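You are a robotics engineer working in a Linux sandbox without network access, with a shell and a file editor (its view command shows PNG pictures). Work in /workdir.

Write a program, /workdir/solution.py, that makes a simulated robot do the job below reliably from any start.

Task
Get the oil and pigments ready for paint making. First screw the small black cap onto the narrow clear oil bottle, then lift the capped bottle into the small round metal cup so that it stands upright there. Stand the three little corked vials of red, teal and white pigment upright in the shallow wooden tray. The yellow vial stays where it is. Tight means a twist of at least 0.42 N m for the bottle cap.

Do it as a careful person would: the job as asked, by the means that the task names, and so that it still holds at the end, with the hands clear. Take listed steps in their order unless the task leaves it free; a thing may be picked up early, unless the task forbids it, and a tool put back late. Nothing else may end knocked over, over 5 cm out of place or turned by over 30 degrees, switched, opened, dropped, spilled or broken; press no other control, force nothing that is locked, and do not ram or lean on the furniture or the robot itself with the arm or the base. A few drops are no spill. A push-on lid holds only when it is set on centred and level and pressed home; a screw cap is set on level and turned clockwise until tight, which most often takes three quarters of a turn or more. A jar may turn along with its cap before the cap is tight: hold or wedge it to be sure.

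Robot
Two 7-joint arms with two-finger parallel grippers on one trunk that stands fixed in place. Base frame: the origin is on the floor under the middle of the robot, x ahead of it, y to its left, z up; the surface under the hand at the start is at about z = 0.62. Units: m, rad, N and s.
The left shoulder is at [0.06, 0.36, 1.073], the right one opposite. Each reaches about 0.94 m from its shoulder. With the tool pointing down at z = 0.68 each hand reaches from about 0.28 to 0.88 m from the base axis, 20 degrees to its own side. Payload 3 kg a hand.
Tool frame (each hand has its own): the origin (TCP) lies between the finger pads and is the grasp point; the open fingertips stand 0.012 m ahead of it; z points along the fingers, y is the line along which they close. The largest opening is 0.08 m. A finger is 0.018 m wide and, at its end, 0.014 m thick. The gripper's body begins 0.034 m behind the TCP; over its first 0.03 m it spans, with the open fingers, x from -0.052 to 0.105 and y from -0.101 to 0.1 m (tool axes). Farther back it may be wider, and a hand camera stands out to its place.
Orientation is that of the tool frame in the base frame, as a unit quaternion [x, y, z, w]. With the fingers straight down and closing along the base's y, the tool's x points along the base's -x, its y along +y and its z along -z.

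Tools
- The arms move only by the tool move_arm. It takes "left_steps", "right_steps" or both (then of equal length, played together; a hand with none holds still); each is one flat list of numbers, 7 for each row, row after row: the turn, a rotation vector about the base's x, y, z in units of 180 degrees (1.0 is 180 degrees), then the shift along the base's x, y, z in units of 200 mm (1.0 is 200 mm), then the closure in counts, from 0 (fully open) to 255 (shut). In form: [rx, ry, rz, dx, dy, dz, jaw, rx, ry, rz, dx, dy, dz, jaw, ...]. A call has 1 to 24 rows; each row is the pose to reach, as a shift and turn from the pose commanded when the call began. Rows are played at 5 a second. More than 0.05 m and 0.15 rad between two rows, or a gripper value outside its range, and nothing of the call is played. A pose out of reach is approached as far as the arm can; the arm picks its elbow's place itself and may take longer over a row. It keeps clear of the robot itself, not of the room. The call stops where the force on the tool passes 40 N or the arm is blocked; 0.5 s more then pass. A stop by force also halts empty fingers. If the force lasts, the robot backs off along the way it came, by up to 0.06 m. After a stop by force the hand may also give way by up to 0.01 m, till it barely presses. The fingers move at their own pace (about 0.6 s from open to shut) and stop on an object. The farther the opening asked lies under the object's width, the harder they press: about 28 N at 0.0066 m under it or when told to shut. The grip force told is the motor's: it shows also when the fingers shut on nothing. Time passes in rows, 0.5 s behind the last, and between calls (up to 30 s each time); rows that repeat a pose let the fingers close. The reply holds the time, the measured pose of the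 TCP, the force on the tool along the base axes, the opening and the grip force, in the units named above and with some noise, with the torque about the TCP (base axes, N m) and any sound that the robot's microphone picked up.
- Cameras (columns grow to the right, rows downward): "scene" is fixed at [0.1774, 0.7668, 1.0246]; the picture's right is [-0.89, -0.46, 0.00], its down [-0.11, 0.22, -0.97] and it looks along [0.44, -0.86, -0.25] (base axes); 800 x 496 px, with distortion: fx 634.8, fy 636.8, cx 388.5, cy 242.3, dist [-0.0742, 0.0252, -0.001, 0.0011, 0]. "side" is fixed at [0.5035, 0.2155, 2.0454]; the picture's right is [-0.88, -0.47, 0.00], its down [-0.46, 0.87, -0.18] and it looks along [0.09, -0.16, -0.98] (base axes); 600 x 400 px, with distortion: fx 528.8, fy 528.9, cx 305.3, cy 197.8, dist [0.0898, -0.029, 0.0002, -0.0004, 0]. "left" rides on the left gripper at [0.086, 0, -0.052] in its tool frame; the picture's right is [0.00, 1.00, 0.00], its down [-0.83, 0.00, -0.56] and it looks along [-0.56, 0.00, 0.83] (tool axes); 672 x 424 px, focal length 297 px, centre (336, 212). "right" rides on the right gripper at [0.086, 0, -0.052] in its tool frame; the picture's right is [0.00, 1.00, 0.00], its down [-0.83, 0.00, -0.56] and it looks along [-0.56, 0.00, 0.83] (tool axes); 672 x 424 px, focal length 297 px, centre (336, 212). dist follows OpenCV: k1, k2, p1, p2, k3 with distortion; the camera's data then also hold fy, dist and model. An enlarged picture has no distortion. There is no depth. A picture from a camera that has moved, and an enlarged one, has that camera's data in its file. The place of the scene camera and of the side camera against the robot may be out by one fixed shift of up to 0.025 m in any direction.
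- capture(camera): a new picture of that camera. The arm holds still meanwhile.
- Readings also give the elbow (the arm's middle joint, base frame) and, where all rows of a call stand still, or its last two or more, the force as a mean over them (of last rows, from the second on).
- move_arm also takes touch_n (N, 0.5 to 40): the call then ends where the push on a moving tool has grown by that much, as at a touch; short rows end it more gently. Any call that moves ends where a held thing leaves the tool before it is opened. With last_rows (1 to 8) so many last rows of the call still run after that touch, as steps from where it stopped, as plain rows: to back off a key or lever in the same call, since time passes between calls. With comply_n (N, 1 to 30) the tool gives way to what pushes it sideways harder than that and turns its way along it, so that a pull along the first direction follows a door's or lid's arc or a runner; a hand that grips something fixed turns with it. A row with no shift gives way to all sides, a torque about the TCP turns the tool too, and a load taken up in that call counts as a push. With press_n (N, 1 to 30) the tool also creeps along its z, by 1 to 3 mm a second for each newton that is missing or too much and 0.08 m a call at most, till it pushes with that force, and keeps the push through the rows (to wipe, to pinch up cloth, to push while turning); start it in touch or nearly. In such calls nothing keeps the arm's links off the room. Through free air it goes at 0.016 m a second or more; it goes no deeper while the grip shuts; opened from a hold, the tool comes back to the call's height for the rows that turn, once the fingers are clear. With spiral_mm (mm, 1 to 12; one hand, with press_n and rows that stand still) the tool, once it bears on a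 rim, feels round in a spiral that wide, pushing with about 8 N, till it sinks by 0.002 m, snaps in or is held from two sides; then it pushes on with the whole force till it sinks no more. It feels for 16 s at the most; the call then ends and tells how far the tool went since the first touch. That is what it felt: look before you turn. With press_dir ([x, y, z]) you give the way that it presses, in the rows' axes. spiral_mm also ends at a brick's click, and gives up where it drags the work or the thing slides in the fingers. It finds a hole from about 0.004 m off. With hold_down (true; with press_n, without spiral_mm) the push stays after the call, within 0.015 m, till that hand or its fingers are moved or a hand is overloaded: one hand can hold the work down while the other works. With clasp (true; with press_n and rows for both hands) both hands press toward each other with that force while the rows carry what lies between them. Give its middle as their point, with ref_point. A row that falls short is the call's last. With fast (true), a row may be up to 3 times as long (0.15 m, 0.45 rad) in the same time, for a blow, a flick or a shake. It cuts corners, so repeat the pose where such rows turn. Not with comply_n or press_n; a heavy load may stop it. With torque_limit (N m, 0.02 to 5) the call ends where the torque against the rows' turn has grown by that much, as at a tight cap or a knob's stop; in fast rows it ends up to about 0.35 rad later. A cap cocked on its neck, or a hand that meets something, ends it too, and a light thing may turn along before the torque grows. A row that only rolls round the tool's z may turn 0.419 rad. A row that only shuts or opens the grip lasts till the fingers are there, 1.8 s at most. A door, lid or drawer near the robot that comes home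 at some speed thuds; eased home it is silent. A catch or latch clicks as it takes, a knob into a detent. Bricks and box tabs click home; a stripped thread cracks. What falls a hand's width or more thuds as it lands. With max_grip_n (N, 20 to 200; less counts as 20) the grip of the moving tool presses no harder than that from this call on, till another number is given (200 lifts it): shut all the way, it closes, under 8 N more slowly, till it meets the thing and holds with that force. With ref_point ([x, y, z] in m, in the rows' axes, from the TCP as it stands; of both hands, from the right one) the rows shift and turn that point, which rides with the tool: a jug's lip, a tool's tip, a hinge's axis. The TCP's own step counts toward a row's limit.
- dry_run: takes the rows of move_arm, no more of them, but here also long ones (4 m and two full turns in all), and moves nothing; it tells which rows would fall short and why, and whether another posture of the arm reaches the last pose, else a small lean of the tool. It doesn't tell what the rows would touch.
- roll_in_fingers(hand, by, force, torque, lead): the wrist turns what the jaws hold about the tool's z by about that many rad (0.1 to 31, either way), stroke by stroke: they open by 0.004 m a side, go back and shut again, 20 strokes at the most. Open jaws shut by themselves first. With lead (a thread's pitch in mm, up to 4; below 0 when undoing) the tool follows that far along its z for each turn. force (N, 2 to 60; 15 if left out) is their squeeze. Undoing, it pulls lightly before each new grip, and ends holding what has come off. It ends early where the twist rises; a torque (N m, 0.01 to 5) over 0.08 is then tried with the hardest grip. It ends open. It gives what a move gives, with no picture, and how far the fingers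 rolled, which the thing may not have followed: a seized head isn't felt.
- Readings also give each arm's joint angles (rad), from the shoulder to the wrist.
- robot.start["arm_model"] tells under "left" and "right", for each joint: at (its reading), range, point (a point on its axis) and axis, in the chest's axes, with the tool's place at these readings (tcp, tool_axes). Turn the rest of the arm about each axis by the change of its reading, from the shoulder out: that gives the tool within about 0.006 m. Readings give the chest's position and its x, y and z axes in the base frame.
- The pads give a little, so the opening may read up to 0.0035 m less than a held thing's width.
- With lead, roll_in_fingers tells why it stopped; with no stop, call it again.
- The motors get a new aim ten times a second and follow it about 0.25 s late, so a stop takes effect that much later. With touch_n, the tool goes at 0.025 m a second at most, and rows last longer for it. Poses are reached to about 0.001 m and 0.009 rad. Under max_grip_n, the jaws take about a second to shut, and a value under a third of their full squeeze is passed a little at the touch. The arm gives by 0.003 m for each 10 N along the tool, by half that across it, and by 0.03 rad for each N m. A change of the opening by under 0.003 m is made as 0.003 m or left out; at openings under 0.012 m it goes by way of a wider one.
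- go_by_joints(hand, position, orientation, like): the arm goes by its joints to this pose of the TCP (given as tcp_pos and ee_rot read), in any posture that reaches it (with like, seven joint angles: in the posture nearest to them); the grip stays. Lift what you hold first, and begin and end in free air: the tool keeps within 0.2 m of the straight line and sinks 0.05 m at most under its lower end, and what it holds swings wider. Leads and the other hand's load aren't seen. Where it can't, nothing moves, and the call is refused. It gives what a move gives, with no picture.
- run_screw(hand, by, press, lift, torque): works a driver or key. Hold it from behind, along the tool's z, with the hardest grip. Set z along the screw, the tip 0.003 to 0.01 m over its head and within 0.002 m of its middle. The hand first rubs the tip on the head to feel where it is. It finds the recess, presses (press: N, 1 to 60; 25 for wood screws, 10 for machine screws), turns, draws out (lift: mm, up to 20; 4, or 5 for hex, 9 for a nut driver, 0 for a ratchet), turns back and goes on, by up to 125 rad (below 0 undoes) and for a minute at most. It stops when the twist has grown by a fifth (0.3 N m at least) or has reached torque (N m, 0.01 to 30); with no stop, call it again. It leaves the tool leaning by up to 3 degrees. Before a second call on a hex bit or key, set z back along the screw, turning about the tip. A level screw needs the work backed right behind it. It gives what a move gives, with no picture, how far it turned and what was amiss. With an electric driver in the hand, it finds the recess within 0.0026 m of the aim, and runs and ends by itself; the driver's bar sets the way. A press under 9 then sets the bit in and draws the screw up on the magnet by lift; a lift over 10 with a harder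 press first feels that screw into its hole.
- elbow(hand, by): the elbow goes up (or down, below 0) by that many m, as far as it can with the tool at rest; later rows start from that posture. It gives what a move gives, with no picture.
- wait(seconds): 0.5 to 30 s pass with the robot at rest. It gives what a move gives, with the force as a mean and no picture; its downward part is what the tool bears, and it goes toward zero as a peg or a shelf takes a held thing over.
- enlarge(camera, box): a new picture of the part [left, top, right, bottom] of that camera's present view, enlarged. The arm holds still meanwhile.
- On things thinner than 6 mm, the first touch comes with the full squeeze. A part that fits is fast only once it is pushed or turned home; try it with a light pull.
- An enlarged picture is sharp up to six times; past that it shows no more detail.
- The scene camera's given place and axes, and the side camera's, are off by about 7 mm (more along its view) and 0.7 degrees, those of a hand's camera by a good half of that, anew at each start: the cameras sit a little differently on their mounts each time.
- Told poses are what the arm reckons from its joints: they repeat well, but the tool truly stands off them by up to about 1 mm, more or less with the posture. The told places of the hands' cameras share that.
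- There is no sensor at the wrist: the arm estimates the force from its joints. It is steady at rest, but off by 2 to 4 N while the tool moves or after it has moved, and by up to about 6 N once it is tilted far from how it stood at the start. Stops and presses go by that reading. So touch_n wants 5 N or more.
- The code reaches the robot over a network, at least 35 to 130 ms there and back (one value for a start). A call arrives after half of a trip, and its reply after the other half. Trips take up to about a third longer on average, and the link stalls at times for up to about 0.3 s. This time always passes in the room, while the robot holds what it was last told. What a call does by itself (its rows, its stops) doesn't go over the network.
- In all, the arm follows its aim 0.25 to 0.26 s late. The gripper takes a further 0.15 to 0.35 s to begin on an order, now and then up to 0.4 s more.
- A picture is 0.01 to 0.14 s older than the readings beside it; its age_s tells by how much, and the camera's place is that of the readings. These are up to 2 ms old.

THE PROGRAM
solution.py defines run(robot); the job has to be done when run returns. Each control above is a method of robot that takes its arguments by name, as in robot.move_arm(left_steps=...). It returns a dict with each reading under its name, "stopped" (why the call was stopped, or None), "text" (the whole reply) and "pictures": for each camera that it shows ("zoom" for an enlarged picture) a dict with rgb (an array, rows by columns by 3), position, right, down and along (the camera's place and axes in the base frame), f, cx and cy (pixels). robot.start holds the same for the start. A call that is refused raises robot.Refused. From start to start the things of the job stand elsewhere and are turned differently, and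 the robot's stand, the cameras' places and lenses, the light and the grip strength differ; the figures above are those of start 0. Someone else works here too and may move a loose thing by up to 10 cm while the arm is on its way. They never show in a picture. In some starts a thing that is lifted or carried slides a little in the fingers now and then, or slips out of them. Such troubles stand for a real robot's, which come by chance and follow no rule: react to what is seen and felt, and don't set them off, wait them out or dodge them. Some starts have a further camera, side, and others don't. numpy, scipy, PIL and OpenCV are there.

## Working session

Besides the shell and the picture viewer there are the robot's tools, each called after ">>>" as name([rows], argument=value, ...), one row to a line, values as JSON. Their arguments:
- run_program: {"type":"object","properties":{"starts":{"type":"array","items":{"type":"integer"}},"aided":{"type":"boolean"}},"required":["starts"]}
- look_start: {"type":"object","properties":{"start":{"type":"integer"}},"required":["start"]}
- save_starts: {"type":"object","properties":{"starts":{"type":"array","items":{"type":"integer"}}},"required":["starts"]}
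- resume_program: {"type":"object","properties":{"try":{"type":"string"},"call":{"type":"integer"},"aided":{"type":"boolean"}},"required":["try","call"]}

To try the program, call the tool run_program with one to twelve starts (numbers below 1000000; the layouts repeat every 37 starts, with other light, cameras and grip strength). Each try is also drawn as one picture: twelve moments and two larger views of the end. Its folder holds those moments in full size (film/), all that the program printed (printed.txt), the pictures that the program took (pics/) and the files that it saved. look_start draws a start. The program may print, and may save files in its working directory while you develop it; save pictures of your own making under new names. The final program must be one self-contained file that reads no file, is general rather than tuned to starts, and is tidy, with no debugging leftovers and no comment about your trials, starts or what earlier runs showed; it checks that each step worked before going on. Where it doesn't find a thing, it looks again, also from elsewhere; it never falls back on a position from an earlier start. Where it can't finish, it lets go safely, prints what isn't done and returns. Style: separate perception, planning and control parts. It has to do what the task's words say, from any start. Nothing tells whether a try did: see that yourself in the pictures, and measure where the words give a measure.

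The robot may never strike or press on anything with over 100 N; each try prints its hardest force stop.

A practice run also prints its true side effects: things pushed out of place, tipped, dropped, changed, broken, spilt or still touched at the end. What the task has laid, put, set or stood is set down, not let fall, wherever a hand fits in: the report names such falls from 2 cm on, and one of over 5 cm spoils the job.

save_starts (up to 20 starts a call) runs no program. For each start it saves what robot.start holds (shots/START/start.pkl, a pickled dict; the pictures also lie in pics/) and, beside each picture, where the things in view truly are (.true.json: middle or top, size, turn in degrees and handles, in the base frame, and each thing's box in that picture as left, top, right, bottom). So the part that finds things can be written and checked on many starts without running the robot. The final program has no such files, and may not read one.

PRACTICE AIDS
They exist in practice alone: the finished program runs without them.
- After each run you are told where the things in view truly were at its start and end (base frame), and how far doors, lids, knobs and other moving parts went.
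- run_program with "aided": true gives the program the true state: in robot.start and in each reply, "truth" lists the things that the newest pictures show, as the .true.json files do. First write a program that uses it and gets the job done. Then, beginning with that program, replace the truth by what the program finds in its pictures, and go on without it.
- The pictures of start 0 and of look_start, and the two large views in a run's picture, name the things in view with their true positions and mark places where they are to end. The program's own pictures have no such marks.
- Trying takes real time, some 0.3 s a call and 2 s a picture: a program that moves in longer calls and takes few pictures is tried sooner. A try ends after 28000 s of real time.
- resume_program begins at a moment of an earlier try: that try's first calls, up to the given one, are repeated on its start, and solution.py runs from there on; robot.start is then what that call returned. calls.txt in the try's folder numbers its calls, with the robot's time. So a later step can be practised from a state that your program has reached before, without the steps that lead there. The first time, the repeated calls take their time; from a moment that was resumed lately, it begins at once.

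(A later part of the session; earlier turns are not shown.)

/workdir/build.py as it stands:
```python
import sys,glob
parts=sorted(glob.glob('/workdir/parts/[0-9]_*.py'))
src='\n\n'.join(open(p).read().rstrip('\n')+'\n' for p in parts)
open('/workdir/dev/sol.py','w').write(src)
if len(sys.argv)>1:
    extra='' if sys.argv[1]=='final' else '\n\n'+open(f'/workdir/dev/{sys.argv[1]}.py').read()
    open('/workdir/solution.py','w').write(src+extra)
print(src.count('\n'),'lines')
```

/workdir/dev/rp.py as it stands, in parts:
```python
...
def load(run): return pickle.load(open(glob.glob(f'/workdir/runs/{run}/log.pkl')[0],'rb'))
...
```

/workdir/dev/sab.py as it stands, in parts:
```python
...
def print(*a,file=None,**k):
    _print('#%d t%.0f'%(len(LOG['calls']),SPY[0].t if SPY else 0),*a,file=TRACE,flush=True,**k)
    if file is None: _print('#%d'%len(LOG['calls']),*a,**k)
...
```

```bash
cd /workdir && sed -n 1,350p parts/2_planning.py
```

```text
# ======================================================================================
# Planning: kinematics and clearances
# ======================================================================================

def hand_balls(opening):
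    """Balls (x, y, z, radius) in the tool frame that cover the hand; the first six are the fingers."""
    fingers = [(0.0, side * (opening / 2 + out), z, radius) for side in (-1, 1)
               for out, z, radius in ((0.007, 0.004, 0.0105), (0.009, -0.009, 0.012), (0.013, -0.024, 0.015))]
    palm = [(0.0, y, -0.056, 0.025) for y in np.linspace(-0.083, 0.083, 9)]
    body = [(0.0, y, -0.088, 0.035) for y in np.linspace(-0.072, 0.072, 5)]
    box = [(-0.044, y, z, 0.012) for y in (-0.014, 0.0, 0.014) for z in (-0.054, -0.074)]
    camera = [(0.096, y, z, 0.012) for y in (-0.006, 0.006) for z in (-0.059, -0.073)]
    camera += [(0.08, 0.0, -0.077, 0.017), (0.055, 0.0, -0.088, 0.017)]
    return np.array(fingers + palm + body + box + camera)


def thing_balls(shape):
    """Balls in a thing's own frame that cover it while it is carried."""
    radius, small = shape.radius, min(0.008, shape.height / 2)
    around = np.linspace(0, 2 * np.pi, 12 if radius > 0.02 else 6, endpoint=False)
    foot = [((radius - small) * np.cos(a), (radius - small) * np.sin(a), small, small) for a in around]
    return np.array(foot + [(0.0, 0.0, z, radius) for z in np.arange(radius, 0.8 * shape.height, radius)])


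def placed(balls, pos, rot):
    return pos[..., None, :] + balls[:, :3] @ np.swapaxes(rot, -1, -2)


class Arm:
    """Kinematics of one arm, for many postures at once."""
    STRAIGHT_ELBOW = 0.42
    LIMIT_MARGIN = 0.1

    def __init__(self, start, hand):
        model, chest = start["arm_model"][hand], np.array(start["chest position"])
        self.hand = hand
        self.zero = np.array(model["at"])
        self.low, self.high = np.array(model["range"], float).T
        self.low[3] = self.STRAIGHT_ELBOW
        self.points = np.array(model["point"]) + chest
        self.axes = unit(np.array(model["axis"], float))
        self.tcp = np.array(model["tcp"]) + chest
        self.tool = Rotation.from_matrix(np.array(model["tool_axes"]).T).as_matrix()
        self.cross = np.cross(np.eye(3), self.axes[:, None])
        self.links, self.link_centres, self.link_radii = map(np.array, zip(*self._link_balls()))
        self.rest = self.natural(np.array([0.42, 0.34 * SIDE[hand], 1.08]), tool_rotation(-0.5 * SIDE[hand], 0.0))[0]

    def _link_balls(self):
        shoulder, upper, elbow, wrist, flange = self.points[[0, 2, 3, 4, 6]]
        fore = self.axes[4] * np.sign(self.axes[4] @ (wrist - elbow))
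        along = self.tool[:, 2]
        out = unit(flange - wrist - ((flange - wrist) @ along) * along)
        side, knuckle = np.cross(out, along), wrist + 0.088 * out
        return ([(2, shoulder + (upper - shoulder) * k, 0.075) for k in (0.35, 0.7)]
                + [(3, elbow + self.axes[3] * k, 0.075) for k in (-0.05, 0.05)]
                + [(3, wrist - fore * k, 0.07) for k in (0.37, 0.30)]
                + [(4, wrist - fore * back + side * aside, radius) for back, aside, radius in (
                    (0.23, 0.0, 0.068), (0.17, 0.045, 0.063), (0.12, 0.085, 0.048), (0.06, 0.09, 0.05),
                    (0.0, 0.08, 0.064))]
                + [(5, wrist, 0.062), (5, knuckle - 0.035 * along, 0.061), (5, knuckle + 0.015 * along, 0.059),
                   (6, knuckle + 0.07 * along, 0.054), (6, knuckle + 0.085 * along + 0.06 * self.tool[:, 1], 0.034)])

    def _frames(self, joints):
        rot, shift = np.eye(3), np.zeros(3)
        rots, shifts = [], []
        for j in range(7):
            angle = (joints[..., j] - self.zero[j])[..., None, None]
            turned = rot @ (np.eye(3) + np.sin(angle) * self.cross[j]
                            + (1 - np.cos(angle)) * (self.cross[j] @ self.cross[j]))
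            rot, shift = turned, shift + (rot - turned) @ self.points[j]
            rots.append(rot)
            shifts.append(shift)
        return np.stack(rots, -3), np.stack(shifts, -2)

    def _pose(self, rots, shifts):
        return rots[..., 6, :, :] @ self.tcp + shifts[..., 6, :], rots[..., 6, :, :] @ self.tool

    def pose(self, joints):
        return self._pose(*self._frames(joints))

    def link_balls(self, joints):
        rots, shifts = self._frames(joints)
        return (rots[..., self.links, :, :] @ self.link_centres[..., None])[..., 0] + shifts[..., self.links, :]

    def balls(self, joints, opening):
        """The whole arm and its hand in one posture, as rows of (x, y, z, radius)."""
        hand = hand_balls(opening)
        return np.vstack([np.c_[self.link_balls(joints), self.link_radii],
                          np.c_[placed(hand, *self.pose(joints)), hand[:, 3]]])

    def solve(self, pos, rot, joints, rounds):
        """Least joint motion toward the poses, as the arm's controller does it: joints and whether they got there."""
        low, high = self.low + self.LIMIT_MARGIN, self.high - self.LIMIT_MARGIN
        for done in range(rounds + 1):
            rots, shifts = self._frames(joints)
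            at, facing = self._pose(rots, shifts)
            error = np.concatenate([pos - at, 0.3 * turn_between(facing, rot)], -1)
            if done == rounds or norm(error).max() < 1e-4:
                break
            axes = (rots @ self.axes[..., None])[..., 0]
            points = (rots @ self.points[..., None])[..., 0] + shifts
            columns = np.concatenate([np.cross(axes, at[..., None, :] - points), 0.3 * axes], -1)
            for _ in range(2):
                normal = np.swapaxes(columns, -1, -2) @ columns + 1e-4 * np.eye(6)
                step = (columns @ np.linalg.solve(normal, error[..., None]))[..., 0]
                columns = columns * ~((joints <= low) & (step < 0) | (joints >= high) & (step > 0))[..., None]
            step *= 0.3 / np.maximum(np.abs(step).max(-1, keepdims=True), 0.3)
            joints = np.clip(joints + step, np.minimum(low, joints), np.maximum(high, joints))
        return joints, norm(error) < 0.001

    def natural(self, pos, rot, twist=0.0):
        """Elbow-up postures for the poses, sought from the given twist of the forearm."""
        toward = pos - 0.2 * rot[..., 2] - self.points[0]
        joints = np.tile([0.0, 0.6, 0.0, 1.7, twist, 0.85, 0.0], pos.shape[:-1] + (1,))
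        joints[..., 0] = np.arctan2(toward[..., 1], toward[..., 0]) * np.sign(self.axes[0, 2])
        across = (np.swapaxes(self.pose(joints)[1], -1, -2) @ rot)[..., :2, 1]
        roll = np.arctan2(-across[..., 0], across[..., 1]) * np.sign(self.axes[6] @ self.tool[:, 2])
        middle = (self.low[6] + self.high[6]) / 2
        joints[..., 6] = np.clip((roll - middle + np.pi) % (2 * np.pi) + middle - np.pi, self.low[6], self.high[6])
        return self.solve(pos, rot, joints, 30)

    def follow(self, joints, pos, rot):
        """Postures along paths of poses (path, step), and which paths can be followed."""
        postures, reached = [], True
        for k in range(pos.shape[1]):
            joints, there = self.solve(pos[:, k], rot[:, k], joints, 4)
            postures.append(joints)
            reached = reached & there
        return np.stack(postures, 1), reached

    def strain(self, joints):
        """Cost of being near a joint's end or near full stretch."""
        room = np.minimum(joints - self.low, self.high - joints)
        return 2 * (np.clip(1 - room / 0.45, 0, None) ** 2).sum(-1)


def box_gap(points, low, high):
    out = np.maximum(np.subtract(low, points), np.subtract(points, high))
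    return norm(np.maximum(out, 0)) + np.minimum(out.max(-1), 0)


def cylinder_gap(points, radius, bottom, top):
    flat = np.stack([np.hypot(points[..., 0], points[..., 1]), points[..., 2]], -1)
    return box_gap(flat, (-1.0, bottom), (radius, top))


def thing_gap(thing, points):
    local = thing.local(points)
    if thing.shape is TRAY:
        inner = TRAY_HALF - TRAY_WALL
        return np.maximum(box_gap(local, (*-TRAY_HALF, -1.0), (*TRAY_HALF, TRAY_HEIGHT)),
                          -box_gap(local, (*-inner, TRAY_FLOOR), (*inner, 1.0)))
    return np.min([cylinder_gap(local, *part) for part in thing.shape.stack], axis=0)


def room_gap(bench, points):
    """Distance to the fixed surroundings. What lies beside and behind the bench counts as solid."""
    x, y, z = np.moveaxis(points, -1, 0)
    inside = np.minimum(bench.high[0] - x, np.minimum(y - bench.low[1], bench.high[1] - y))
    gaps = [np.hypot(np.maximum(inside + 0.06, 0), np.maximum(z - BENCH_Z - 0.33, 0)), inside + 0.19,
            cylinder_gap(points, 0.12, 0.0, 1.3), box_gap(points, (-1.0, -0.4, 0.0), (0.2, 0.4, 0.75))]
    gaps += [box_gap(points, (*low, 0.0), (*high, BENCH_Z + 0.23)) for low, high in bench.clutter]
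    if bench.fan is not None:
        local = points - (*bench.fan, BENCH_Z)
        head = np.r_[-FAN_HEAD_AHEAD * unit(bench.fan), FAN_HEAD_HEIGHT]
        gaps += [cylinder_gap(local, FAN_FOOT, 0.0, 0.035), cylinder_gap(local, 0.07, 0.0, FAN_HEAD_HEIGHT),
                 norm(local - head) - FAN_HEAD - 0.01]
    return np.min(gaps, axis=0)


def risk(gap):
    """Cost of passing something at that distance."""
    return np.where(gap < 0, np.inf, 3 * np.clip(1 - gap / 0.025, 0, None) ** 2)


@dataclass
class Space:
    """What one arm has to keep clear of: the room, the loose things, the other arm and the grasps that failed."""
    arm: Arm
    joints: np.ndarray
    bench: Bench
    things: list
    other_arm: np.ndarray
    tried: tuple = ()

    def without(self, *names):
        return replace(self, things=[thing for thing in self.things if thing.name not in names])

    def gap(self, centres, radii):
        other = self.other_arm
        squares = (centres ** 2).sum(-1)[..., None] - 2 * centres @ other[:, :3].T + (other[:, :3] ** 2).sum(-1)
        gaps = [room_gap(self.bench, centres), (np.sqrt(np.abs(squares)) - other[:, 3]).min(-1)]
        return (np.min(gaps + [thing_gap(thing, centres) for thing in self.things], axis=0) - radii).min(-1)

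    def hand_gap(self, pos, rot, opening):
        balls = hand_balls(opening)
        centres = placed(balls, pos, rot)
        over_bench = (centres[..., 6:, 2] - balls[6:, 3]).min(-1) - BENCH_Z
        return np.minimum(self.gap(centres, balls[:, 3]), 2 * over_bench)

    def link_gap(self, joints):
        centres, radii = self.arm.link_balls(joints), self.arm.link_radii
        return np.minimum(self.gap(centres, radii), 2 * ((centres[..., 2] - radii).min(-1) - BENCH_Z))

    def arm_gap(self, joints, opening):
        return np.minimum(self.link_gap(joints), self.hand_gap(*self.arm.pose(joints), opening))

    def path_cost(self, joints, pos, rot, opening):
        """Cost of following paths of poses from the given postures, and the postures on the way."""
        postures, reached = self.arm.follow(joints, pos, rot)
        gap = np.minimum(self.link_gap(postures), self.hand_gap(pos, rot, opening)).min(1)
        return np.where(reached, risk(gap) + self.arm.strain(postures).max(1), np.inf), postures

    def stand_cost(self, pos, rot, opening, way_out, twist=0.0):
        """Cost of standing at each pose and leaving it by the offsets way_out, and the postures for it."""
        path = pos[:, None] + np.concatenate([np.zeros_like(way_out[..., :1, :]), way_out], -2)
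        rots = np.repeat(rot[:, None], path.shape[1], 1)
        cost, postures = np.full(len(pos), np.inf), np.zeros(path.shape[:2] + (7,))
        live = np.flatnonzero(norm(pos - 0.2 * rot[..., 2] - self.arm.points[0]) < 0.85)
        live = live[self.hand_gap(path[live], rots[live], opening).min(1) > 0]
        if len(live):
            joints, reached = self.arm.natural(pos[live], rot[live], twist)
            live, joints = live[reached], joints[reached]
        if len(live):
            cost[live], postures[live] = self.path_cost(joints, path[live], rots[live], opening)
        return cost, postures


# ======================================================================================
# Planning: grips, routes and places
# ======================================================================================

HEADINGS = np.radians(np.arange(-180, 180, 15.0))
HOVER = 0.075
RISE = np.outer([0.02, 0.045, HOVER], UP)
FINGERTIP = np.array([0.009, 0.0, 0.012])
FINGER_PLAY, RELEASE_PLAY = 0.02, 0.01
HOLD_TILT, HOLD_HEIGHT, HOLD_SHORT = np.radians(-88), 0.068, 0.004
HOLD_STANDOFF, HOLD_RISE = 0.055, 0.09
LOW = 0.016
BENCH_HEIGHTS, OPEN_BOTTLE_HEIGHTS = (LOW, 0.045, 0.08), (LOW,)
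LIFT_STEPS = 4
STROKE = np.radians(90)


@dataclass
class Grip:
    """How the fingers lie on a thing: the tool's tilt in degrees, and the TCP's offset from the grip point.

    A fallen thing is set down with the tool's tilt changed by swing. A width is given where it isn't the usual one.
    """
    tilt: float
    higher: float = 0.0
    short: float = 0.0
    swing: float = 0.0
    width: float = None

    @property
    def price(self):
        return 1.5 * (self.tilt / 45) ** 2 + 0.3 * (self.tilt != 0) + (self.short / 0.005) ** 2

    def poses(self, points, headings):
        rot = tool_rotation(headings, np.full(len(headings), np.radians(self.tilt)))
        return points + self.higher * UP - self.short * unit(rot[..., 2] * (1, 1, 0)), rot


@dataclass
class Load:
    """A thing in the fingers, in the tool frame. It is set down upright, or else with the tool at set_tilt."""
    held: Thing
    width: float
    set_tilt: float = None

    @property
    def up(self):
        return self.held.axis if self.set_tilt is None else UP @ tool_rotation(0.0, np.radians(self.set_tilt))

    @property
    def sole(self):
        return self.held.sole(self.up)

    def balls(self):
        balls = thing_balls(self.held.shape)
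        return np.c_[placed(balls, self.held.pos, self.held.rot), balls[:, 3]]


@dataclass
class Grasp:
    """A tool pose on a thing, the arm's postures from there along its way out, and what the hand then holds."""
    hand: str
    pos: np.ndarray
    rot: np.ndarray
    postures: np.ndarray
    cost: float
    load: Load = None


@dataclass
class Goal:
    """Places for a thing's foot with their costs, and the heights over the bench at which it may travel."""
    feet: np.ndarray
    costs: np.ndarray
    heights: tuple


@dataclass
class Route:
    """Tool poses from the lift to above the place, and the place of the thing's foot."""
    pos: np.ndarray
    rot: np.ndarray
    foot: np.ndarray
    cost: float


@dataclass
class Capping:
    """One hand's hold on the bottle, and the other hand's grasp on the cap with its place on the neck."""
    hold: Grasp
    grasp: Grasp
    cost: float


def cheapest(costs, count):
    order = np.argsort(costs, axis=None)[:count]
    return order[np.isfinite(costs.ravel()[order])]


def best_of(options, count):
    """The cheapest plan among the first few of the (cost, plan) pairs; or None."""
    return min(islice(options, count), key=lambda option: option[0], default=(np.inf, None))[1]


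def grips_for(shape, fingertips=False):
    """The grips with which a thing may be taken, the plainest first."""
    if shape is CAP:
        return [Grip(0)]
    if shape is VIAL:
        plain = [Grip(0), Grip(15), Grip(-15), Grip(-28, 0.003, 0.002), Grip(-38, 0.005, 0.004), Grip(38, 0.005, 0.004),
                 Grip(-50, 0.005)]
        far = [Grip(tilt, 0.009, 0.007) for tilt in (-38, 38, -47)]
        by_cork = [Grip(tilt, 0.022, short, width=2 * VIAL.stack[1][0]) for short in (0.007, 0.01) for tilt in (-38, 40)]
        return plain + (far + by_cork) * fingertips
    tilts = (0,) * (shape is OPEN_BOTTLE) + (15, -15, 30, -30, 45, -45, 60, -60)
    return [Grip(tilt) for tilt in tilts] + [Grip(-48, 0.002, 0.005), Grip(-48, 0.004, 0.008)]


def righting_grips(shape):
    """The grips with which a fallen thing may be given a quarter turn toward upright."""
    if shape is CAP:
        return [Grip(30, swing=-80), Grip(-48, swing=80)]
```

```bash
cd /workdir && sed -n 350,690p parts/2_planning.py
```

```text
        return [Grip(30, swing=-80), Grip(-48, swing=80)]
    if shape is VIAL:
        return [Grip(30, swing=-90), Grip(20, swing=-82), Grip(-45, swing=85)]
    return [Grip(0, HOLD_SHORT, swing=-90)]


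def plan_grasps(space, thing, grip):
    """The ways to take a thing with that grip, best first."""
    along = np.arctan2(thing.axis[1], thing.axis[0]) + np.array([0, np.pi])[[grip.swing >= 0, grip.swing <= 0]]
    outward, width = thing.pos - space.arm.points[0], grip.width or thing.grip_width
    pos, rot = grip.poses(thing.grip_point, along if thing.lying else np.r_[HEADINGS, np.arctan2(outward[1], outward[0])])
    pos[:, 2] = np.maximum(pos[:, 2], thing.sole()[2] + np.abs(rot[:, 2]) @ FINGERTIP + 0.0015)
    cost, postures = space.without(thing.name).stand_cost(pos, rot, width + FINGER_PLAY, RISE)
    cost = cost + grip.price + 0.03 * postures[:, 0, 6] ** 2
    for grasp in space.tried:
        cost += 2 * (grasp.hand == space.arm.hand) * (norm(pos - grasp.pos) < 0.015) * (norm(turn_between(rot, grasp.rot)) < 0.6)
    set_tilt = grip.tilt + grip.swing if grip.swing or not thing.upright else None
    return [Grasp(space.arm.hand, pos[k], rot[k], postures[k], cost[k],
                  Load(thing.seen_from(pos[k], rot[k]), width, set_tilt)) for k in cheapest(cost, len(cost))]


def place_poses(load, rot, feet):
    """Tool poses that set the load down on each foot, in every heading: positions, rotations, feet."""
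    rots = np.tile(yawed(HEADINGS) @ aligning(rot @ load.up) @ rot, (len(feet), 1, 1))
    feet = np.repeat(feet, len(HEADINGS), 0)
    return feet - rots @ load.sole, rots, feet


def plan_route(space, grasps, goal, heading_costs=0.0):
    """The cheapest way to the goal from one of the grasps, which all hold their load alike: (grasp, route), or None."""
    load = grasps[0].load
    space, width = space.without(load.held.name), load.width
    pos, rot, feet = place_poses(load, grasps[0].rot, goal.feet)
    cost, postures = space.stand_cost(pos, rot, width + RELEASE_PLAY, RISE)
    cost = cost + np.repeat(goal.costs, len(HEADINGS)) + heading_costs
    starts = np.array([grasp.postures[0] for grasp in grasps])
    pairs = np.array([grasp.cost for grasp in grasps])[:, None] + cost
    rough = pairs + 0.3 * norm(starts[:, None] - postures[:, 0])
    balls, best = load.balls(), None
    for tried, index in enumerate(cheapest(rough, 40)):
        if best and (tried >= 6 or rough.flat[index] > best[1].cost + 1):
            break
        g, p = np.unravel_index(index, rough.shape)
        paths, rots, extra = carry_paths(grasps[g], pos[p], rot[p], goal.heights)
        level = slice(LIFT_STEPS, None)
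        extra = extra + risk(space.gap(placed(balls, paths[:, level], rots[:, level]), balls[:, 3]).min(1))
        keep = cheapest(extra, 24)
        keep = keep[cheapest(extra[keep] + risk(space.hand_gap(paths[keep], rots[keep], width).min(1)), 6)]
        if not len(keep):
            continue
        down = paths[keep, -1:] + np.linspace(0, 1, 4)[1:, None] * (pos[p] - paths[keep, -1:])
        way, _ = space.path_cost(np.tile(starts[g], (len(keep), 1)),
                                 np.concatenate([paths[keep, ::2], down], 1),
                                 np.concatenate([rots[keep, ::2], np.repeat(rots[keep, -1:], 3, 1)], 1), width)
        total = rough.flat[index] + extra[keep] + way
        k = int(np.argmin(total))
        if total[k] < (best[1].cost if best else np.inf):
            best = grasps[g], Route(paths[keep[k]], rots[keep[k]], feet[p], total[k])
    return best


def carry_paths(grasp, pos, rot, heights):
    """Level paths from a grasp to above a place, straight or bowed, turning either way round, and their costs."""
    share = np.linspace(0, 1, 33)
    upright = aligning(grasp.rot @ grasp.load.up)
    lean, spin = turn_between(np.eye(3), upright), turn_between(upright @ grasp.rot, rot)[2]
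    foot_under_tool = -(rot @ grasp.load.sole)[2]
    across = np.cross(UP, unit((pos - grasp.pos) * (1, 1, 0)))
    paths, rots, costs = [], [], []
    for way in [spin] + [spin - 2 * np.pi * np.sign(spin)] * int(abs(spin) > 1.5):
        turning = yawed(way * share) @ turn(np.outer(share, lean)) @ grasp.rot
        for height in heights:
            z = BENCH_Z + height + foot_under_tool
            start, end = np.r_[grasp.pos[:2], z], np.r_[pos[:2], z]
            lift = grasp.pos + np.outer(np.arange(LIFT_STEPS) / LIFT_STEPS, start - grasp.pos)
            for bow in (0.0, 0.04, -0.04, 0.08, -0.08, 0.14, -0.14):
                level = start + np.outer(share, end - start) + np.outer(bow * np.sin(np.pi * share), across)
                paths.append(np.vstack([lift, level]))
                rots.append(np.concatenate([np.tile(grasp.rot, (LIFT_STEPS, 1, 1)), turning]))
                costs.append(15 * (height - heights[0]) + 4 * abs(bow) + 0.05 * abs(way))
    return np.array(paths), np.array(rots), np.array(costs)


def lowered(space, grasp, route):
    """The route with its first stretch just over the bench, as far as there is room, so that a slip does no harm."""
    space, load, level = space.without(grasp.load.held.name), grasp.load, slice(LIFT_STEPS, None)
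    balls, left = load.balls(), norm((route.pos - route.pos[-1])[level, :2])
    spare = (route.pos[-1] + route.rot[-1] @ load.sole)[2] - BENCH_Z - LOW
    paths = np.array([route.pos[level] - np.outer(spare * ramp(left, climb, climb + 0.05), UP)
                      for climb in (0.08, 0.12, 0.16, 0.22, 0.3, 9.0)])
    rots = np.broadcast_to(route.rot[level], paths.shape + (3,))
    costs = space.path_cost(np.tile(grasp.postures[0], (len(paths), 1)), paths, rots, load.width)[0]
    costs = costs + risk(space.gap(placed(balls, paths, rots), balls[:, 3]).min(1) - 0.005)
    return replace(route, pos=paths[np.argmin(costs + np.linspace(0, 0.5, len(paths)))] if np.isfinite(costs.min())
                   else paths[-1], rot=route.rot[level])


def plan_transfer(spaces, thing, goal, grips=None):
    """The cheapest grasp and route, by either hand, that set a thing on the goal; or None."""
    best = None
    for grip, space in product(grips or grips_for(thing.shape), spaces):
        if best and best[1].cost < grip.price + 1.5 and space is spaces[0]:
            break
        grasps = plan_grasps(space, thing, grip)
        for alike in [[grasp] for grasp in grasps] if thing.lying else [grasps]:
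            plan = alike and plan_route(space, alike, goal)
            if plan and (not best or plan[1].cost < best[1].cost) and plan_transit(space, plan[0].postures[-1]):
                best = plan
    return best


def free_spots(bench, things, thing, near, count):
    """Spots on the bare bench with room around them for that thing, the nearest to near first."""
    margin = thing.shape.radius + 0.04
    grid = np.meshgrid(*(np.arange(low + margin, high - margin, 0.03) for low, high in zip(bench.low, bench.high)))
    feet = np.stack([*grid, np.full_like(grid[0], BENCH_Z)], -1).reshape(-1, 3)
    low = feet + 0.01 * UP
    gaps = [room_gap(bench, low)] + [thing_gap(other, low) for other in things if other.name != thing.name]
    gaps += [norm(feet - other.pos) - other.shape.radius for other in things if other.shape is TRAY]
    feet = feet[np.min(gaps, axis=0) > thing.shape.radius + 0.03]
    return feet[np.argsort(norm(feet[:, :2] - near[:2]))[:count]]


def bench_goal(feet, near, heights=BENCH_HEIGHTS):
    return Goal(feet, 8 * norm(feet[:, :2] - near[:2]), heights)


def cup_goal(spaces, cup):
    """The middle of the cup's floor, or a little nearer to either shoulder."""
    nearer = [0.002 * unit((space.arm.points[0] - cup.pos) * (1, 1, 0)) for space in spaces]
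    return Goal(cup.pos + CUP_FLOOR * UP + np.array([np.zeros(3)] + nearer), np.array([0.0, 3.0, 3.0]), (0.08, 0.1))


def tray_goal(spaces, tray, waiting):
    """Places in the tray for one of the waiting vials, priced so that the others still find room."""
    spaces = [space.without(*(vial.name for vial in waiting)) for space in spaces]
    later = len(waiting) - 1
    half = TRAY_HALF - TRAY_WALL - VIAL.radius - 0.005
    grid = np.meshgrid(np.linspace(-half[0], half[0], 9), np.linspace(-half[1], half[1], 7))
    feet = tray.pos + np.stack([*grid, np.full_like(grid[0], TRAY_FLOOR)], -1).reshape(-1, 3) @ tray.rot.T
    for other in spaces[0].things:
        if other.shape is VIAL:
            feet = feet[thing_gap(other, feet + 0.02 * UP) > VIAL.radius + 0.006]
    near_wall = 1.5 * np.clip(1 - (half - np.abs(tray.local(feet)[:, :2])).min(1) / 0.015, 0, None)

    opening = VIAL.grip_width + RELEASE_PLAY
    balls, spot = hand_balls(opening), np.repeat(np.arange(len(feet)), len(HEADINGS))
    prices, spots, blocking = [], [], []
    for space in spaces:
        for grip in grips_for(VIAL):
            pos, rot = grip.poses(feet[spot] + VIAL.grip_height * UP, np.tile(HEADINGS, len(feet)))
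            cost = space.stand_cost(pos, rot, opening, RISE[-1:])[0] + grip.price + near_wall[spot]
            keep = cheapest(cost, 200)
            local = placed(balls, pos[keep], rot[keep])[:, None] - feet[:, None, :]
            gap = (cylinder_gap(local, VIAL.radius, 0.0, VIAL.height) - balls[:, 3]).min(-1)
            apart = norm(feet[spot[keep], None] - feet) - 2 * VIAL.radius - 0.006
            prices.append(cost[keep])
            spots.append(spot[keep])
            blocking.append(risk(np.minimum(gap, apart)))
            if len(keep) == 200:
                break
    prices, spots, blocking = map(np.concatenate, (prices, spots, blocking))

    def by_spot(costs):
        least = np.full(len(feet), np.inf)
        np.minimum.at(least, spots, costs)
        return least

    def cost_to_come(costs, count):
        if count < 2:
            return costs.min(initial=np.inf) if count else 0.0
        return (by_spot(costs) + (costs[:, None] + blocking).min(0, initial=np.inf)).min()

    to_come = np.minimum([cost_to_come(prices + blocking[:, k], later) for k in range(len(feet))], 50)
    keep = cheapest(by_spot(prices) + to_come, 10)
    return Goal(feet[keep], near_wall[keep] + to_come[keep] - to_come[keep].min(initial=50), (0.052, 0.08, 0.2))


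def plan_staging(spaces, thing, goal):
    """A low transfer to a spot on the bench from which the goal can be reached with a new grasp; or None."""
    feet = free_spots(spaces[0].bench, spaces[0].things, thing, thing.pos, 1000)
    handy = np.array([0.65, np.clip(goal.feet[0, 1], -0.15, 0.15), BENCH_Z])
    feet = feet[norm(feet - thing.pos) > 0.04]

    def options():
        for foot in feet[np.argsort(norm(feet - handy) + 1.2 * np.maximum(norm(feet - thing.pos), 0.08))][:60:3]:
            plan = plan_transfer(spaces, thing, bench_goal(foot[None], foot), grips_for(thing.shape, fingertips=True))
            onward = plan and plan_transfer(spaces, Thing(thing.name, thing.shape, foot), goal)
            if onward:
                yield plan[1].cost + onward[1].cost, plan

    return best_of(options(), 4)


def plan_righting(spaces, thing):
    """A transfer that turns a fallen thing toward upright, or first lays it where that can be done; or None."""
    centre = np.array([0.6, np.clip(thing.pos[1], -0.15, 0.15), BENCH_Z])
    near, handy = (free_spots(spaces[0].bench, spaces[0].things, thing, spot, 60)[::6] for spot in (thing.pos, centre))
    return (plan_transfer(spaces, thing, bench_goal(np.vstack([near, handy]), centre), righting_grips(thing.shape))
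            or plan_transfer(spaces, thing, bench_goal(handy, centre), [Grip(tilt, 0.004 * (thing.grip_width > 0.05))
                                                                        for tilt in (0, 15, -15, 30, -30, -45)]))


def plan_delivery(spaces, things, goal):
    """The next transfer that gets one of the things to the goal, or else nearer to it: (grasp, route), or None."""
    if not len(goal.feet):
        return None
    things = sorted(things, key=lambda thing: norm(thing.pos - goal.feet[0]))
    for planner in (plan_transfer, plan_staging):
        for thing in things:
            plan = planner(spaces, thing, goal)
            if plan:
                return plan
    return None


def plan_holds(space, bottle, count):
    """The ways to hold the standing bottle from the side, under its shoulder, best first."""
    headings = SIDE[space.arm.hand] * -np.radians(np.arange(20.0, 120.0, 10.0)) + np.pi
    rot = tool_rotation(headings, np.full(len(headings), HOLD_TILT))
    ahead = unit(rot[..., 2] * (1, 1, 0))
    pos = bottle.pos + HOLD_HEIGHT * UP - HOLD_SHORT * ahead
    way_out = np.stack([-HOLD_STANDOFF * back * ahead + up * UP for back, up in ((0.5, 0), (1, 0), (1, HOLD_RISE / 2), (1, HOLD_RISE))], 1)
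    holds = []
    for twist in (0.0, 1.8, -1.8):
        cost, postures = space.without("bottle").stand_cost(pos, rot, 0.08, way_out, twist)
        holds += [Grasp(space.arm.hand, pos[k], rot[k], postures[k], cost[k]) for k in cheapest(cost, count)]
    return sorted(holds, key=lambda hold: hold.cost)[:count]


def neck_goal(bottle):
    return Goal((bottle.pos + NECK_TOP * UP)[None], np.zeros(1), (NECK_TOP + 0.03,))


def stroke_costs(space, pos, rot, joints):
    """For poses on the cap: the cost of turning clockwise by one stroke from each."""
    rots = yawed(np.linspace(0, -STROKE, 7)) @ rot[:, None]
    return space.path_cost(joints, np.repeat(pos[:, None], 7, 1), rots, CAP.grip_width + 0.01)[0]


def plan_cap_route(space, grasps, bottle):
    """The way to bring the cap onto the neck in a heading from which it can be screwed on."""
    goal = neck_goal(bottle)
    pos, rot, _ = place_poses(grasps[0].load, grasps[0].rot, goal.feet)
    pos = pos - 0.012 * UP
    joints, reached = space.arm.natural(pos, rot)
    headings = np.where(reached, stroke_costs(space.without("bottle", "cap"), pos, rot, joints), np.inf)
    return plan_route(space.without("bottle"), grasps, goal, headings)


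def plan_capping(spaces, bottle, cap):
    """The cheapest hold on the bottle beside which the other hand can fetch the cap and screw it on; or None."""
    best = None
    things = [thing for thing in spaces[0].things if thing.name != "bottle"] + [bottle]
    for holder, turner in (spaces, spaces[::-1]):
        for hold in plan_holds(replace(holder, things=things), bottle, 4):
            if best and hold.cost > best.cost - 1:
                break
            beside = replace(turner, things=things, other_arm=holder.arm.balls(hold.postures[0], 2 * bottle.shape.radius))
            grasps = plan_grasps(beside, cap, Grip(0))
            plan = grasps and plan_cap_route(beside, grasps, bottle)
            if (plan and (not best or hold.cost + plan[1].cost < best.cost)
                    and plan_transit(replace(holder, things=things), hold.postures[-1])
                    and plan_transit(beside, plan[0].postures[-1])):
                best = Capping(hold, plan[0], hold.cost + plan[1].cost)
    return best


def plan_work_spot(spaces, bottle, cap):
    """A low carry of the open bottle to the nearest spot where it can be held and capped; or None."""
    def options():
        for foot in free_spots(spaces[0].bench, spaces[0].things, bottle, bottle.pos, 250):
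            capping = norm(foot - bottle.pos) > 0.02 and plan_capping(spaces, replace(bottle, pos=foot), cap)
            plan = capping and plan_transfer(spaces, bottle, bench_goal(foot[None], bottle.pos, OPEN_BOTTLE_HEIGHTS))
            if plan:
                yield capping.cost + plan[1].cost, plan

    return best_of(options(), 4)


def plan_transit(space, end, opening=0.08):
    """Postures that lead the empty arm to the posture end through free air; or None."""
    arm, start, rest = space.arm, space.joints, space.arm.rest
    nodes = [start, end, rest]
    for joints in (start, end):
        pos, rot = arm.pose(joints)
        back = unit((arm.points[0] - pos) * (1, 1, 0))
        offsets = np.array([UP * up + back * away for up, away in ((0.07, 0), (0.15, 0), (0.25, 0.05), (0.05, 0.1),
                                                                    (0.15, 0.15), (0.3, 0.2))])
        path = pos + offsets[:, None] * np.linspace(0.2, 1, 5)[:, None]
        postures, reached = arm.follow(np.tile(joints, (len(path), 1)), path, np.broadcast_to(rot, path.shape + (3,)))
        nodes += list(postures[reached, -1])
    nodes += [(node + rest) / 2 for node in nodes[3:]]
    gaps = space.arm_gap(np.array(nodes[:2]), opening)

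    def leg_cost(a, b):
        joints = np.linspace(nodes[a], nodes[b], 3 + int(np.abs(nodes[a] - nodes[b]).max() / 0.03))
        pos = arm.pose(joints)[0]
        gap = space.arm_gap(joints, opening)
        wanted = np.minimum(0.03, np.minimum(gaps[0] + 0.2 * norm(pos - origin), gaps[1] + 0.2 * norm(pos - target))) - 0.006
        if (gap < np.minimum(wanted, 0.005)).any():
            return np.inf
        low = np.clip(1 - (pos[1:, 2] - BENCH_Z) / 0.24, 0, None) @ norm(np.diff(pos[:, :2], axis=0))
        return 0.3 + norm(nodes[a] - nodes[b]) + 30 * low + 400 * (wanted - gap).max(initial=0)

    origin, target = arm.pose(start)[0], arm.pose(end)[0]
    queue, settled = [(0.0, 0.0, True, [0])], set()
    while queue:
        _, spent, checked, way = heapq.heappop(queue)
        here = way[-1]
        if here in settled:
            continue
        if not checked:
            spent += leg_cost(way[-2], here)
            if np.isfinite(spent):
                heapq.heappush(queue, (spent + norm(nodes[here] - end), spent, True, way))
        elif here == 1:
            return [nodes[k] for k in way[1:]]
        else:
            settled.add(here)
            for k in set(range(len(nodes))) - settled:
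                guess = spent + 0.3 + norm(nodes[k] - nodes[here]) + norm(nodes[k] - end)
                heapq.heappush(queue, (guess, spent, False, way + [k]))
    return None


def viewpoint(hand, x, y, z, heading, tilt):
    """A pose to look from, given for the left hand in metres and degrees, and mirrored for the right."""
    return np.array([x, y * SIDE[hand], z]), tool_rotation(np.radians(heading) * SIDE[hand], np.radians(tilt))


def plan_viewpoints():
    """Poses from which the hands' cameras see the bench from many sides: (hand, position, rotation)."""
    places = ((0.55, 0.12, 1.05, -40, -10), (0.68, 0.02, 1.06, 0, -10), (0.45, 0.30, 1.0, 0, -25),
              (0.55, 0.08, 1.03, 70, -10), (0.62, 0.25, 1.1, -100, -10), (0.62, 0.1, 0.95, -20, 0))
    return [(hand, *viewpoint(hand, *place)) for hand in HANDS for place in places]
```

```bash
cd /workdir && cat dev/rp.py && cat dev/mksab.py && ls dev && ls -d tries/* 2>/dev/null | tail -20; ls
```

```text
import sys; sys.path[:0]=['/workdir','/workdir/dev']
import pickle,glob,time,numpy as np
from sol import *
np.set_printoptions(precision=3,suppress=True,linewidth=200)
def load(run): return pickle.load(open(glob.glob(f'/workdir/runs/{run}/log.pkl')[0],'rb'))
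def mk(n,st): return Thing(n,CAPPED_BOTTLE if st[2] else SHAPES[n],st[0].copy(),st[1].copy())
def view(L,k):
    v=L['views'][k]; pic=dict(v['pic']); pic['rgb']=cv2.imdecode(pic['rgb'],1); l=v['load']
    if l: l=mk(l[0],(l[1],l[2],v['known'][l[0]][2]))
    return View(v['hand'],pic,v['pose'],v['opening'],v['other'],l)
def eyes(run,L=None):
    import os
    f=glob.glob(f'/workdir/runs/{run}')[0]+'/eyes.pkl'
    if os.path.exists(f):
        e=Eyes(); e.woods,e.mounts,e.bench=pickle.load(open(f,'rb')); return e
    L=L or load(run); e=Eyes(); e.survey([view(L,k) for k in range(10)]); pickle.dump((e.woods,e.mounts,e.bench),open(f,'wb')); return e
def state(e,L,k,key='known'):
    v=L['views'][k]; e.things.clear(); e.things.update({n:mk(n,s) for n,s in v[key].items()}); e.lost=set(v['lost']); e.errors=dict.fromkeys(e.things,0.002)
    e.shapes={n:(e.things[n].shape if n in e.things else s) for n,s in SHAPES.items() if n!='cap' or not('bottle' in e.things and e.things['bottle'].shape is CAPPED_BOTTLE)}
def reading(L,c):
    while 'left_tcp_pos' not in L['calls'][c-1][2]: c-=1
    return L['calls'][c-1][2]
TN={'cap':'bottle cap','bottle':'linseed oil bottle','cup':'medium cup','tray':'vial tray'}
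def true_of(L,k,thing):
    c=[t for t in L['views'][k]['truth'] or [] if t['name']==TN.get(thing.name,'pigment vial')]
    mid=thing.middle-(0.002*thing.axis if thing.shape is CAPPED_BOTTLE else 0)
    c=sorted(c,key=lambda t:norm(np.array(t['centre'])-mid))
    return (np.array(c[0]['centre'])-mid,c[0]['tilt']) if c else (None,None)
def runs(p): return [r.split('/')[-2] for r in sorted(glob.glob(f'/workdir/runs/{p}/log.pkl'))]
import sys,subprocess
open('/workdir/dev/sab.py','w').write(open('/workdir/dev/spy.py').read()+'\n'+open('/workdir/dev/sab_part.py').read().replace('__SAB__',sys.argv[1]))
subprocess.run(['python3','/workdir/build.py','sab'])
__pycache__
a.py
a.txt
aided.py
aided_spy.py
b.txt
bot.py
cal0.py
cal1.py
calls.py
col.py
data.py
draw.py
ed.py
geo.py
kin.py
lay.py
mksab.py
p1.py
p10.py
p11.py
p2.py
p3.py
p4.py
p5.py
p6.py
p7.py
p8.py
p9.py
rp.py
s1.py
sab.py
sab_part.py
sol.py
spy.py
t1.py
t2.py
t3.py
t4.py
vw.py
build.py
dev
mont.py
old
parts
pics
runs
shots
solution.py
start0
tools_lay.py
tools_lay2.py
```

```bash
cd /workdir && cat dev/sab_part.py && ls runs | tail -16 && cat runs/021*20/trace.txt | head -90
```

```text
# ---- dev: lets things fall on purpose.  start: [(name or 'vial', 'start'|'end', tilt, height of the sole, nth carry)]
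SAB=__SAB__
_todo=list(SAB.get(START,[])); _count=Counter()
def _drop(self,hand,tilt,height):
    H=self.hands; pos,rot=H.aim[hand]; load=self.loads[hand]; sp=self.space(hand); best=None
    for yaw in (0,0.5,-0.5,1,-1,1.6,-1.6):
      for sign in (1,-1):
        r=yawed(yaw)@rot@turn(np.radians([0,sign*tilt,0])); z=BENCH_Z+height+pos[2]-load.held.carried_to(pos,r).sole()[2]
        top=np.r_[pos[:2],max(z,pos[2])+0.03]; end=np.r_[pos[:2],z]; sh=np.linspace(0,1,10)
        P=np.vstack([top]*10+[(top+end)/2,end]); R=np.concatenate([turn(np.outer(sh,turn_between(rot,r)))@rot,[r,r]])
        c=sp.path_cost(H.joints(hand)[None],P[None],R[None],0.04)[0][0]+abs(yaw)
        if np.isfinite(c) and (not best or c<best[0]): best=c,P,R
    if not best: print('SAB no pose, plain drop')
    else: H.follow(hand,best[1],best[2],0.02)
    H.set_opening(hand,0.06); H.stay(hand,3); H.set_opening(hand,0.0); print('SAB dropped',load.held.name,H.pose(hand)[0].round(3)); self.check_grip(hand)
def _maybe(self,hand,when):
    L=self.loads[hand]; n='vial' if L.held.shape is VIAL else 'capped' if L.held.shape is CAPPED_BOTTLE else L.held.name
    if when=='start': _count[n]+=1
    for x in _todo:
        if x[0]==n and x[1]==when and x[4]==_count[n]: _todo.remove(x); _drop(self,hand,x[2],x[3])
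_carry=Worker.carry
def carry(self,hand,*a):
    _maybe(self,hand,'start'); r=_carry(self,hand,*a); _maybe(self,hand,'end'); return r
Worker.carry=carry
019_start1
020_start14
020_start15
020_start16
021_start14
021_start17
021_start18
021_start19
021_start20
021_start21
021_start22
021_start23
021_start24
021_start25
021_start35
021_start4
#17 t20 pick bottle left tilt0 [0.675 0.038 0.781] c0.0
#26 t60 set_down left [ 0.662 -0.018  0.62 ]
#28 t64    height -0.2
#33 t73 hold_bottle None right tilt-88 [ 0.661 -0.021  0.688] c0.0
#42 t88 pick cap left tilt0 [0.66  0.109 0.634] c0.0
#52 t108 SAB dropped cap [0.66  0.11  0.812]
#52 t108 Trouble: the cap slipped out of the fingers
#60 t123 overview
#61 t123   v19 cap found [0.624 0.229 0.628] [0. 0. 1.]
#62 t123 hold_bottle None right tilt-88 [ 0.66  -0.023  0.688] c0.0
#71 t138 pick cap left tilt0 [0.624 0.229 0.634] c0.0
#74 t142   v25 cap moved 0.8 [0.623 0.23  0.628] [ 0. -0. -1.]
#74 t142 Trouble: the cap is not where it was
#81 t156 stand_up 
#81 t156 pick cap left tilt30 [0.623 0.23  0.636] c1.6
#90 t173   v28 slid cap [-5.1  0.   6.8] tilt 0
#90 t173 set_down left [0.617 0.147 0.62 ]
#92 t176    height -inf
#92 t176 Trouble: the cap did not come to rest where it should
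#92 t176 put_aside left
#96 t182 set_down left [0.617 0.147 0.62 ]
#98 t186    height -inf
#98 t186 Trouble: the cap did not come to rest where it should
#98 t186 put_aside left
#102 t192 set_down left [0.617 0.147 0.62 ]
#106 t198    height -inf
#106 t198 Trouble: the cap did not come to rest where it should
#107 t199    height -8.6
#113 t208 overview
#114 t208   v31 cap found [0.614 0.155 0.637] [0.27 0.96 0.  ]
#115 t208 stand_up 
#115 t208 pick cap left tilt30 [0.616 0.161 0.637] c1.5
#118 t216   v33 cap moved 1.1 [0.615 0.156 0.637] [-0.27 -0.96 -0.  ]
#118 t216 Trouble: the cap is not where it was
#120 t220 stand_up 
#120 t220 pick cap left tilt30 [0.613 0.15  0.637] c4.9
#127 t234 Trouble: no free way for the cap
#127 t234 put_aside left
#127 t234 Trouble: no free way for the cap
#127 t234 put_aside left
#127 t234 Trouble: no free way for the cap
#128 t244    height 0.9
#132 t251 overview
#133 t251   v36 cap found [0.608 0.157 0.637] [0.23 0.97 0.  ]
#134 t251 stand_up 
#134 t251 pick cap left tilt-48 [0.609 0.163 0.637] c2.3
#146 t275 set_down left [0.617 0.147 0.62 ]
#148 t280    height -0.5
#151 t283   v41 cap moved 0.9 [0.618 0.147 0.628] [-0.  0. -1.]
#151 t283 stand_up 
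#151 t283 pick cap left tilt-48 [0.618 0.147 0.636] c2.5
#161 t309 set_down left [0.617 0.147 0.62 ]
#163 t314    height -0.8
#166 t317   v45 cap moved 7.2 [0.621 0.153 0.637] [ 0.26 -0.97 -0.  ]
#166 t317 stand_up 
#166 t317 pick cap left tilt-30 [0.623 0.148 0.637] c1.2
#176 t336 set_down left [0.617 0.147 0.62 ]
#178 t339    height 0.9
#183 t357 pick red right tilt38 [0.551 0.098 0.66 ] c3.2
#193 t374   v52 slid red [1.5 0.  0.5] tilt 1
#196 t377   v54 slid red [-1.7  0.  -1. ] tilt 3
#196 t377 set_down right [ 0.832 -0.044  0.625]
#199 t384    height 1.1
#202 t386 pick white right tilt15 [ 0.736 -0.344  0.655] c0.5
#213 t412 SAB dropped white [ 0.736 -0.343  0.694]
#213 t412 Trouble: the white slipped out of the fingers
#216 t418 overview
#220 t422   v60 white found [ 0.753 -0.339  0.632] [0.93 0.36 0.  ]
#220 t422 stand_up 
#221 t428 pick white right tilt20 [ 0.759 -0.337  0.636] c2.5
#231 t450 set_down right [ 0.612 -0.158  0.62 ]
#233 t454    height -1.7
#236 t457 pick white right tilt38 [ 0.611 -0.165  0.66 ] c2.1
#246 t480   v67 lost red
#247 t480   v68 red found [ 0.831 -0.043  0.654] [0. 0. 1.]
#249 t484 set_down right [ 0.82  -0.073  0.625]
#252 t492    height 0.2
#255 t495 pick teal right tilt15 [ 0.438 -0.051  0.655] c0.5
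#267 t522 set_down right [ 0.808 -0.102  0.625]
#270 t529    height -0.5
#273 t532 overview
#280 t544 Not done: the cap is not tight on the bottle
#280 t544 Not done: the bottle does not stand in the cup
#280 t544 END views 79 sim 544 real 2427
```

```bash
cd /workdir && export OMP_NUM_THREADS=1 OPENBLAS_NUM_THREADS=1 && python3 build.py && cat > dev/q1.py <<'E'
from rp import *
L=load('021_start20')
for k in range(18,50):
    v=L['views'][k]; t=[t for t in v['truth'] or [] if t['name']=='bottle cap']
    st=v.get('after',v['known']).get('cap')
    print(k,v['call'],v['hand'],'load' if v['load'] else '', st and (st[0].round(3),st[1][:,2].round(2)), t and {a:b for a,b in t[0].items() if a in('centre','tilt','turn','yaw','axis','up')})
print(t)
E
cd dev && python3 q1.py
```

```text
1925 lines
18 47 left  (array([0.66, 0.11, 0.62]), array([0., 0., 1.])) {'centre': [0.66, 0.11, 0.628], 'yaw': 0.0, 'tilt': 0}
19 61 left  (array([0.624, 0.229, 0.62 ]), array([0., 0., 1.])) []
20 62 right  (array([0.624, 0.229, 0.62 ]), array([0., 0., 1.])) []
21 65 right  (array([0.622, 0.23 , 0.62 ]), array([0., 0., 1.])) []
22 67 right  (array([0.622, 0.23 , 0.62 ]), array([0., 0., 1.])) []
23 68 left  (array([0.623, 0.23 , 0.62 ]), array([0., 0., 1.])) []
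24 70 right  (array([0.623, 0.23 , 0.62 ]), array([0., 0., 1.])) []
25 74 left  (array([0.623, 0.23 , 0.636]), array([ 0., -0., -1.])) []
26 84 left  (array([0.623, 0.23 , 0.636]), array([ 0., -0., -1.])) []
27 86 left  (array([0.623, 0.229, 0.636]), array([ 0., -0., -1.])) []
28 90 left load (array([0.623, 0.229, 0.636]), array([ 0., -0., -1.])) {'centre': [0.617, 0.147, 0.654], 'yaw': 149.0, 'tilt': 100}
29 96 left load (array([0.623, 0.229, 0.636]), array([ 0., -0., -1.])) {'centre': [0.617, 0.149, 0.662], 'yaw': 149.0, 'tilt': 100}
30 102 left load (array([0.623, 0.229, 0.636]), array([ 0., -0., -1.])) {'centre': [0.617, 0.148, 0.662], 'yaw': 149.0, 'tilt': 100}
31 114 left  (array([0.612, 0.147, 0.637]), array([0.27, 0.96, 0.  ])) []
32 115 right  (array([0.612, 0.147, 0.637]), array([0.27, 0.96, 0.  ])) []
33 118 left  (array([0.617, 0.163, 0.637]), array([-0.27, -0.96, -0.  ])) {'centre': [0.614, 0.154, 0.637], 'yaw': 165.0, 'tilt': 90}
34 123 left  (array([0.616, 0.162, 0.637]), array([-0.26, -0.97, -0.  ])) {'centre': [0.614, 0.154, 0.637], 'yaw': 165.0, 'tilt': 90}
35 125 left  (array([0.616, 0.161, 0.637]), array([-0.26, -0.97, -0.  ])) {'centre': [0.614, 0.154, 0.637], 'yaw': 165.0, 'tilt': 90}
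36 133 left  (array([0.606, 0.15 , 0.637]), array([0.23, 0.97, 0.  ])) []
37 134 right  (array([0.605, 0.149, 0.637]), array([0.23, 0.97, 0.  ])) []
38 137 left  (array([0.606, 0.149, 0.637]), array([0.25, 0.97, 0.  ])) {'centre': [0.607, 0.156, 0.637], 'yaw': -15.0, 'tilt': 90}
39 139 left  (array([0.605, 0.149, 0.637]), array([0.26, 0.97, 0.  ])) {'centre': [0.607, 0.156, 0.637], 'yaw': -15.0, 'tilt': 90}
40 146 left load (array([0.605, 0.149, 0.637]), array([0.26, 0.97, 0.  ])) {'centre': [0.617, 0.147, 0.676], 'yaw': -85.0, 'tilt': 170}
41 151 left  (array([0.618, 0.147, 0.636]), array([-0.,  0., -1.])) {'centre': [0.618, 0.147, 0.628], 'yaw': -86.0, 'tilt': 180}
42 154 left  (array([0.618, 0.147, 0.636]), array([-0.,  0., -1.])) {'centre': [0.618, 0.147, 0.628], 'yaw': -86.0, 'tilt': 180}
43 156 left  (array([0.618, 0.147, 0.636]), array([-0.,  0., -1.])) {'centre': [0.618, 0.147, 0.628], 'yaw': -86.0, 'tilt': 180}
44 161 left load (array([0.618, 0.147, 0.636]), array([-0.,  0., -1.])) {'centre': [0.617, 0.147, 0.684], 'yaw': 127.0, 'tilt': 100}
45 166 left  (array([0.619, 0.161, 0.637]), array([ 0.26, -0.97, -0.  ])) {'centre': [0.621, 0.153, 0.637], 'yaw': -165.0, 'tilt': 90}
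46 169 left  (array([0.62 , 0.16 , 0.637]), array([ 0.25, -0.97, -0.  ])) {'centre': [0.621, 0.153, 0.637], 'yaw': -165.0, 'tilt': 90}
47 171 left  (array([0.62 , 0.159, 0.637]), array([ 0.25, -0.97, -0.  ])) {'centre': [0.621, 0.153, 0.637], 'yaw': -165.0, 'tilt': 90}
48 176 left load (array([0.62 , 0.159, 0.637]), array([ 0.25, -0.97, -0.  ])) {'centre': [0.617, 0.148, 0.652], 'yaw': 180.0, 'tilt': 90}
49 181 left  (array([0.618, 0.155, 0.637]), array([-0.01, -1.  ,  0.  ])) {'centre': [0.617, 0.149, 0.637], 'yaw': 180.0, 'tilt': 90}
[{'name': 'bottle cap', 'centre': [0.617, 0.149, 0.637], 'size': [0.034, 0.034, 0.016], 'yaw': 180.0, 'tilt': 90, 'foot_top_z': [0.615, 0.659]}]
```

```bash
cd /workdir && export OMP_NUM_THREADS=1 OPENBLAS_NUM_THREADS=1 && cat dev/vw.py; python3 dev/vw.py 4 450 021_start20:25 021_start20:27 021_start20:28 021_start20:33 021_start20:34 021_start20:35 021_start20:38 021_start20:39 021_start20:40 021_start20:41 021_start20:44 021_start20:45
```

```text
import pickle,sys,glob,cv2,numpy as np
from PIL import Image,ImageDraw
# vw.py cols width run:view[:crop] ...
cols,w=int(sys.argv[1]),int(sys.argv[2]); ims=[]; C={}
for a in sys.argv[3:]:
    r,k,*c=a.split(':')
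    if r not in C: C[r]=pickle.load(open(glob.glob(f'/workdir/runs/{r}/log.pkl')[0],'rb'))
    v=C[r]['views'][int(k)]; im=Image.fromarray(cv2.imdecode(v['pic']['rgb'],1))
    if c: im=im.crop(tuple(map(int,c[0].split(','))) if ',' in c[0] else (186,140,486,424))
    im=im.resize((w,int(im.height*w/im.width)),Image.LANCZOS); ImageDraw.Draw(im).text((3,3),f"{r} v{k} c{v['call']} {v['hand']}",fill=(255,255,0)); ims.append(im)
h=max(i.height for i in ims); W=Image.new('RGB',(w*cols,h*((len(ims)+cols-1)//cols)))
for k,i in enumerate(ims): W.paste(i,((k%cols)*w,(k//cols)*h))
W.save('/workdir/pics/m.png')
```

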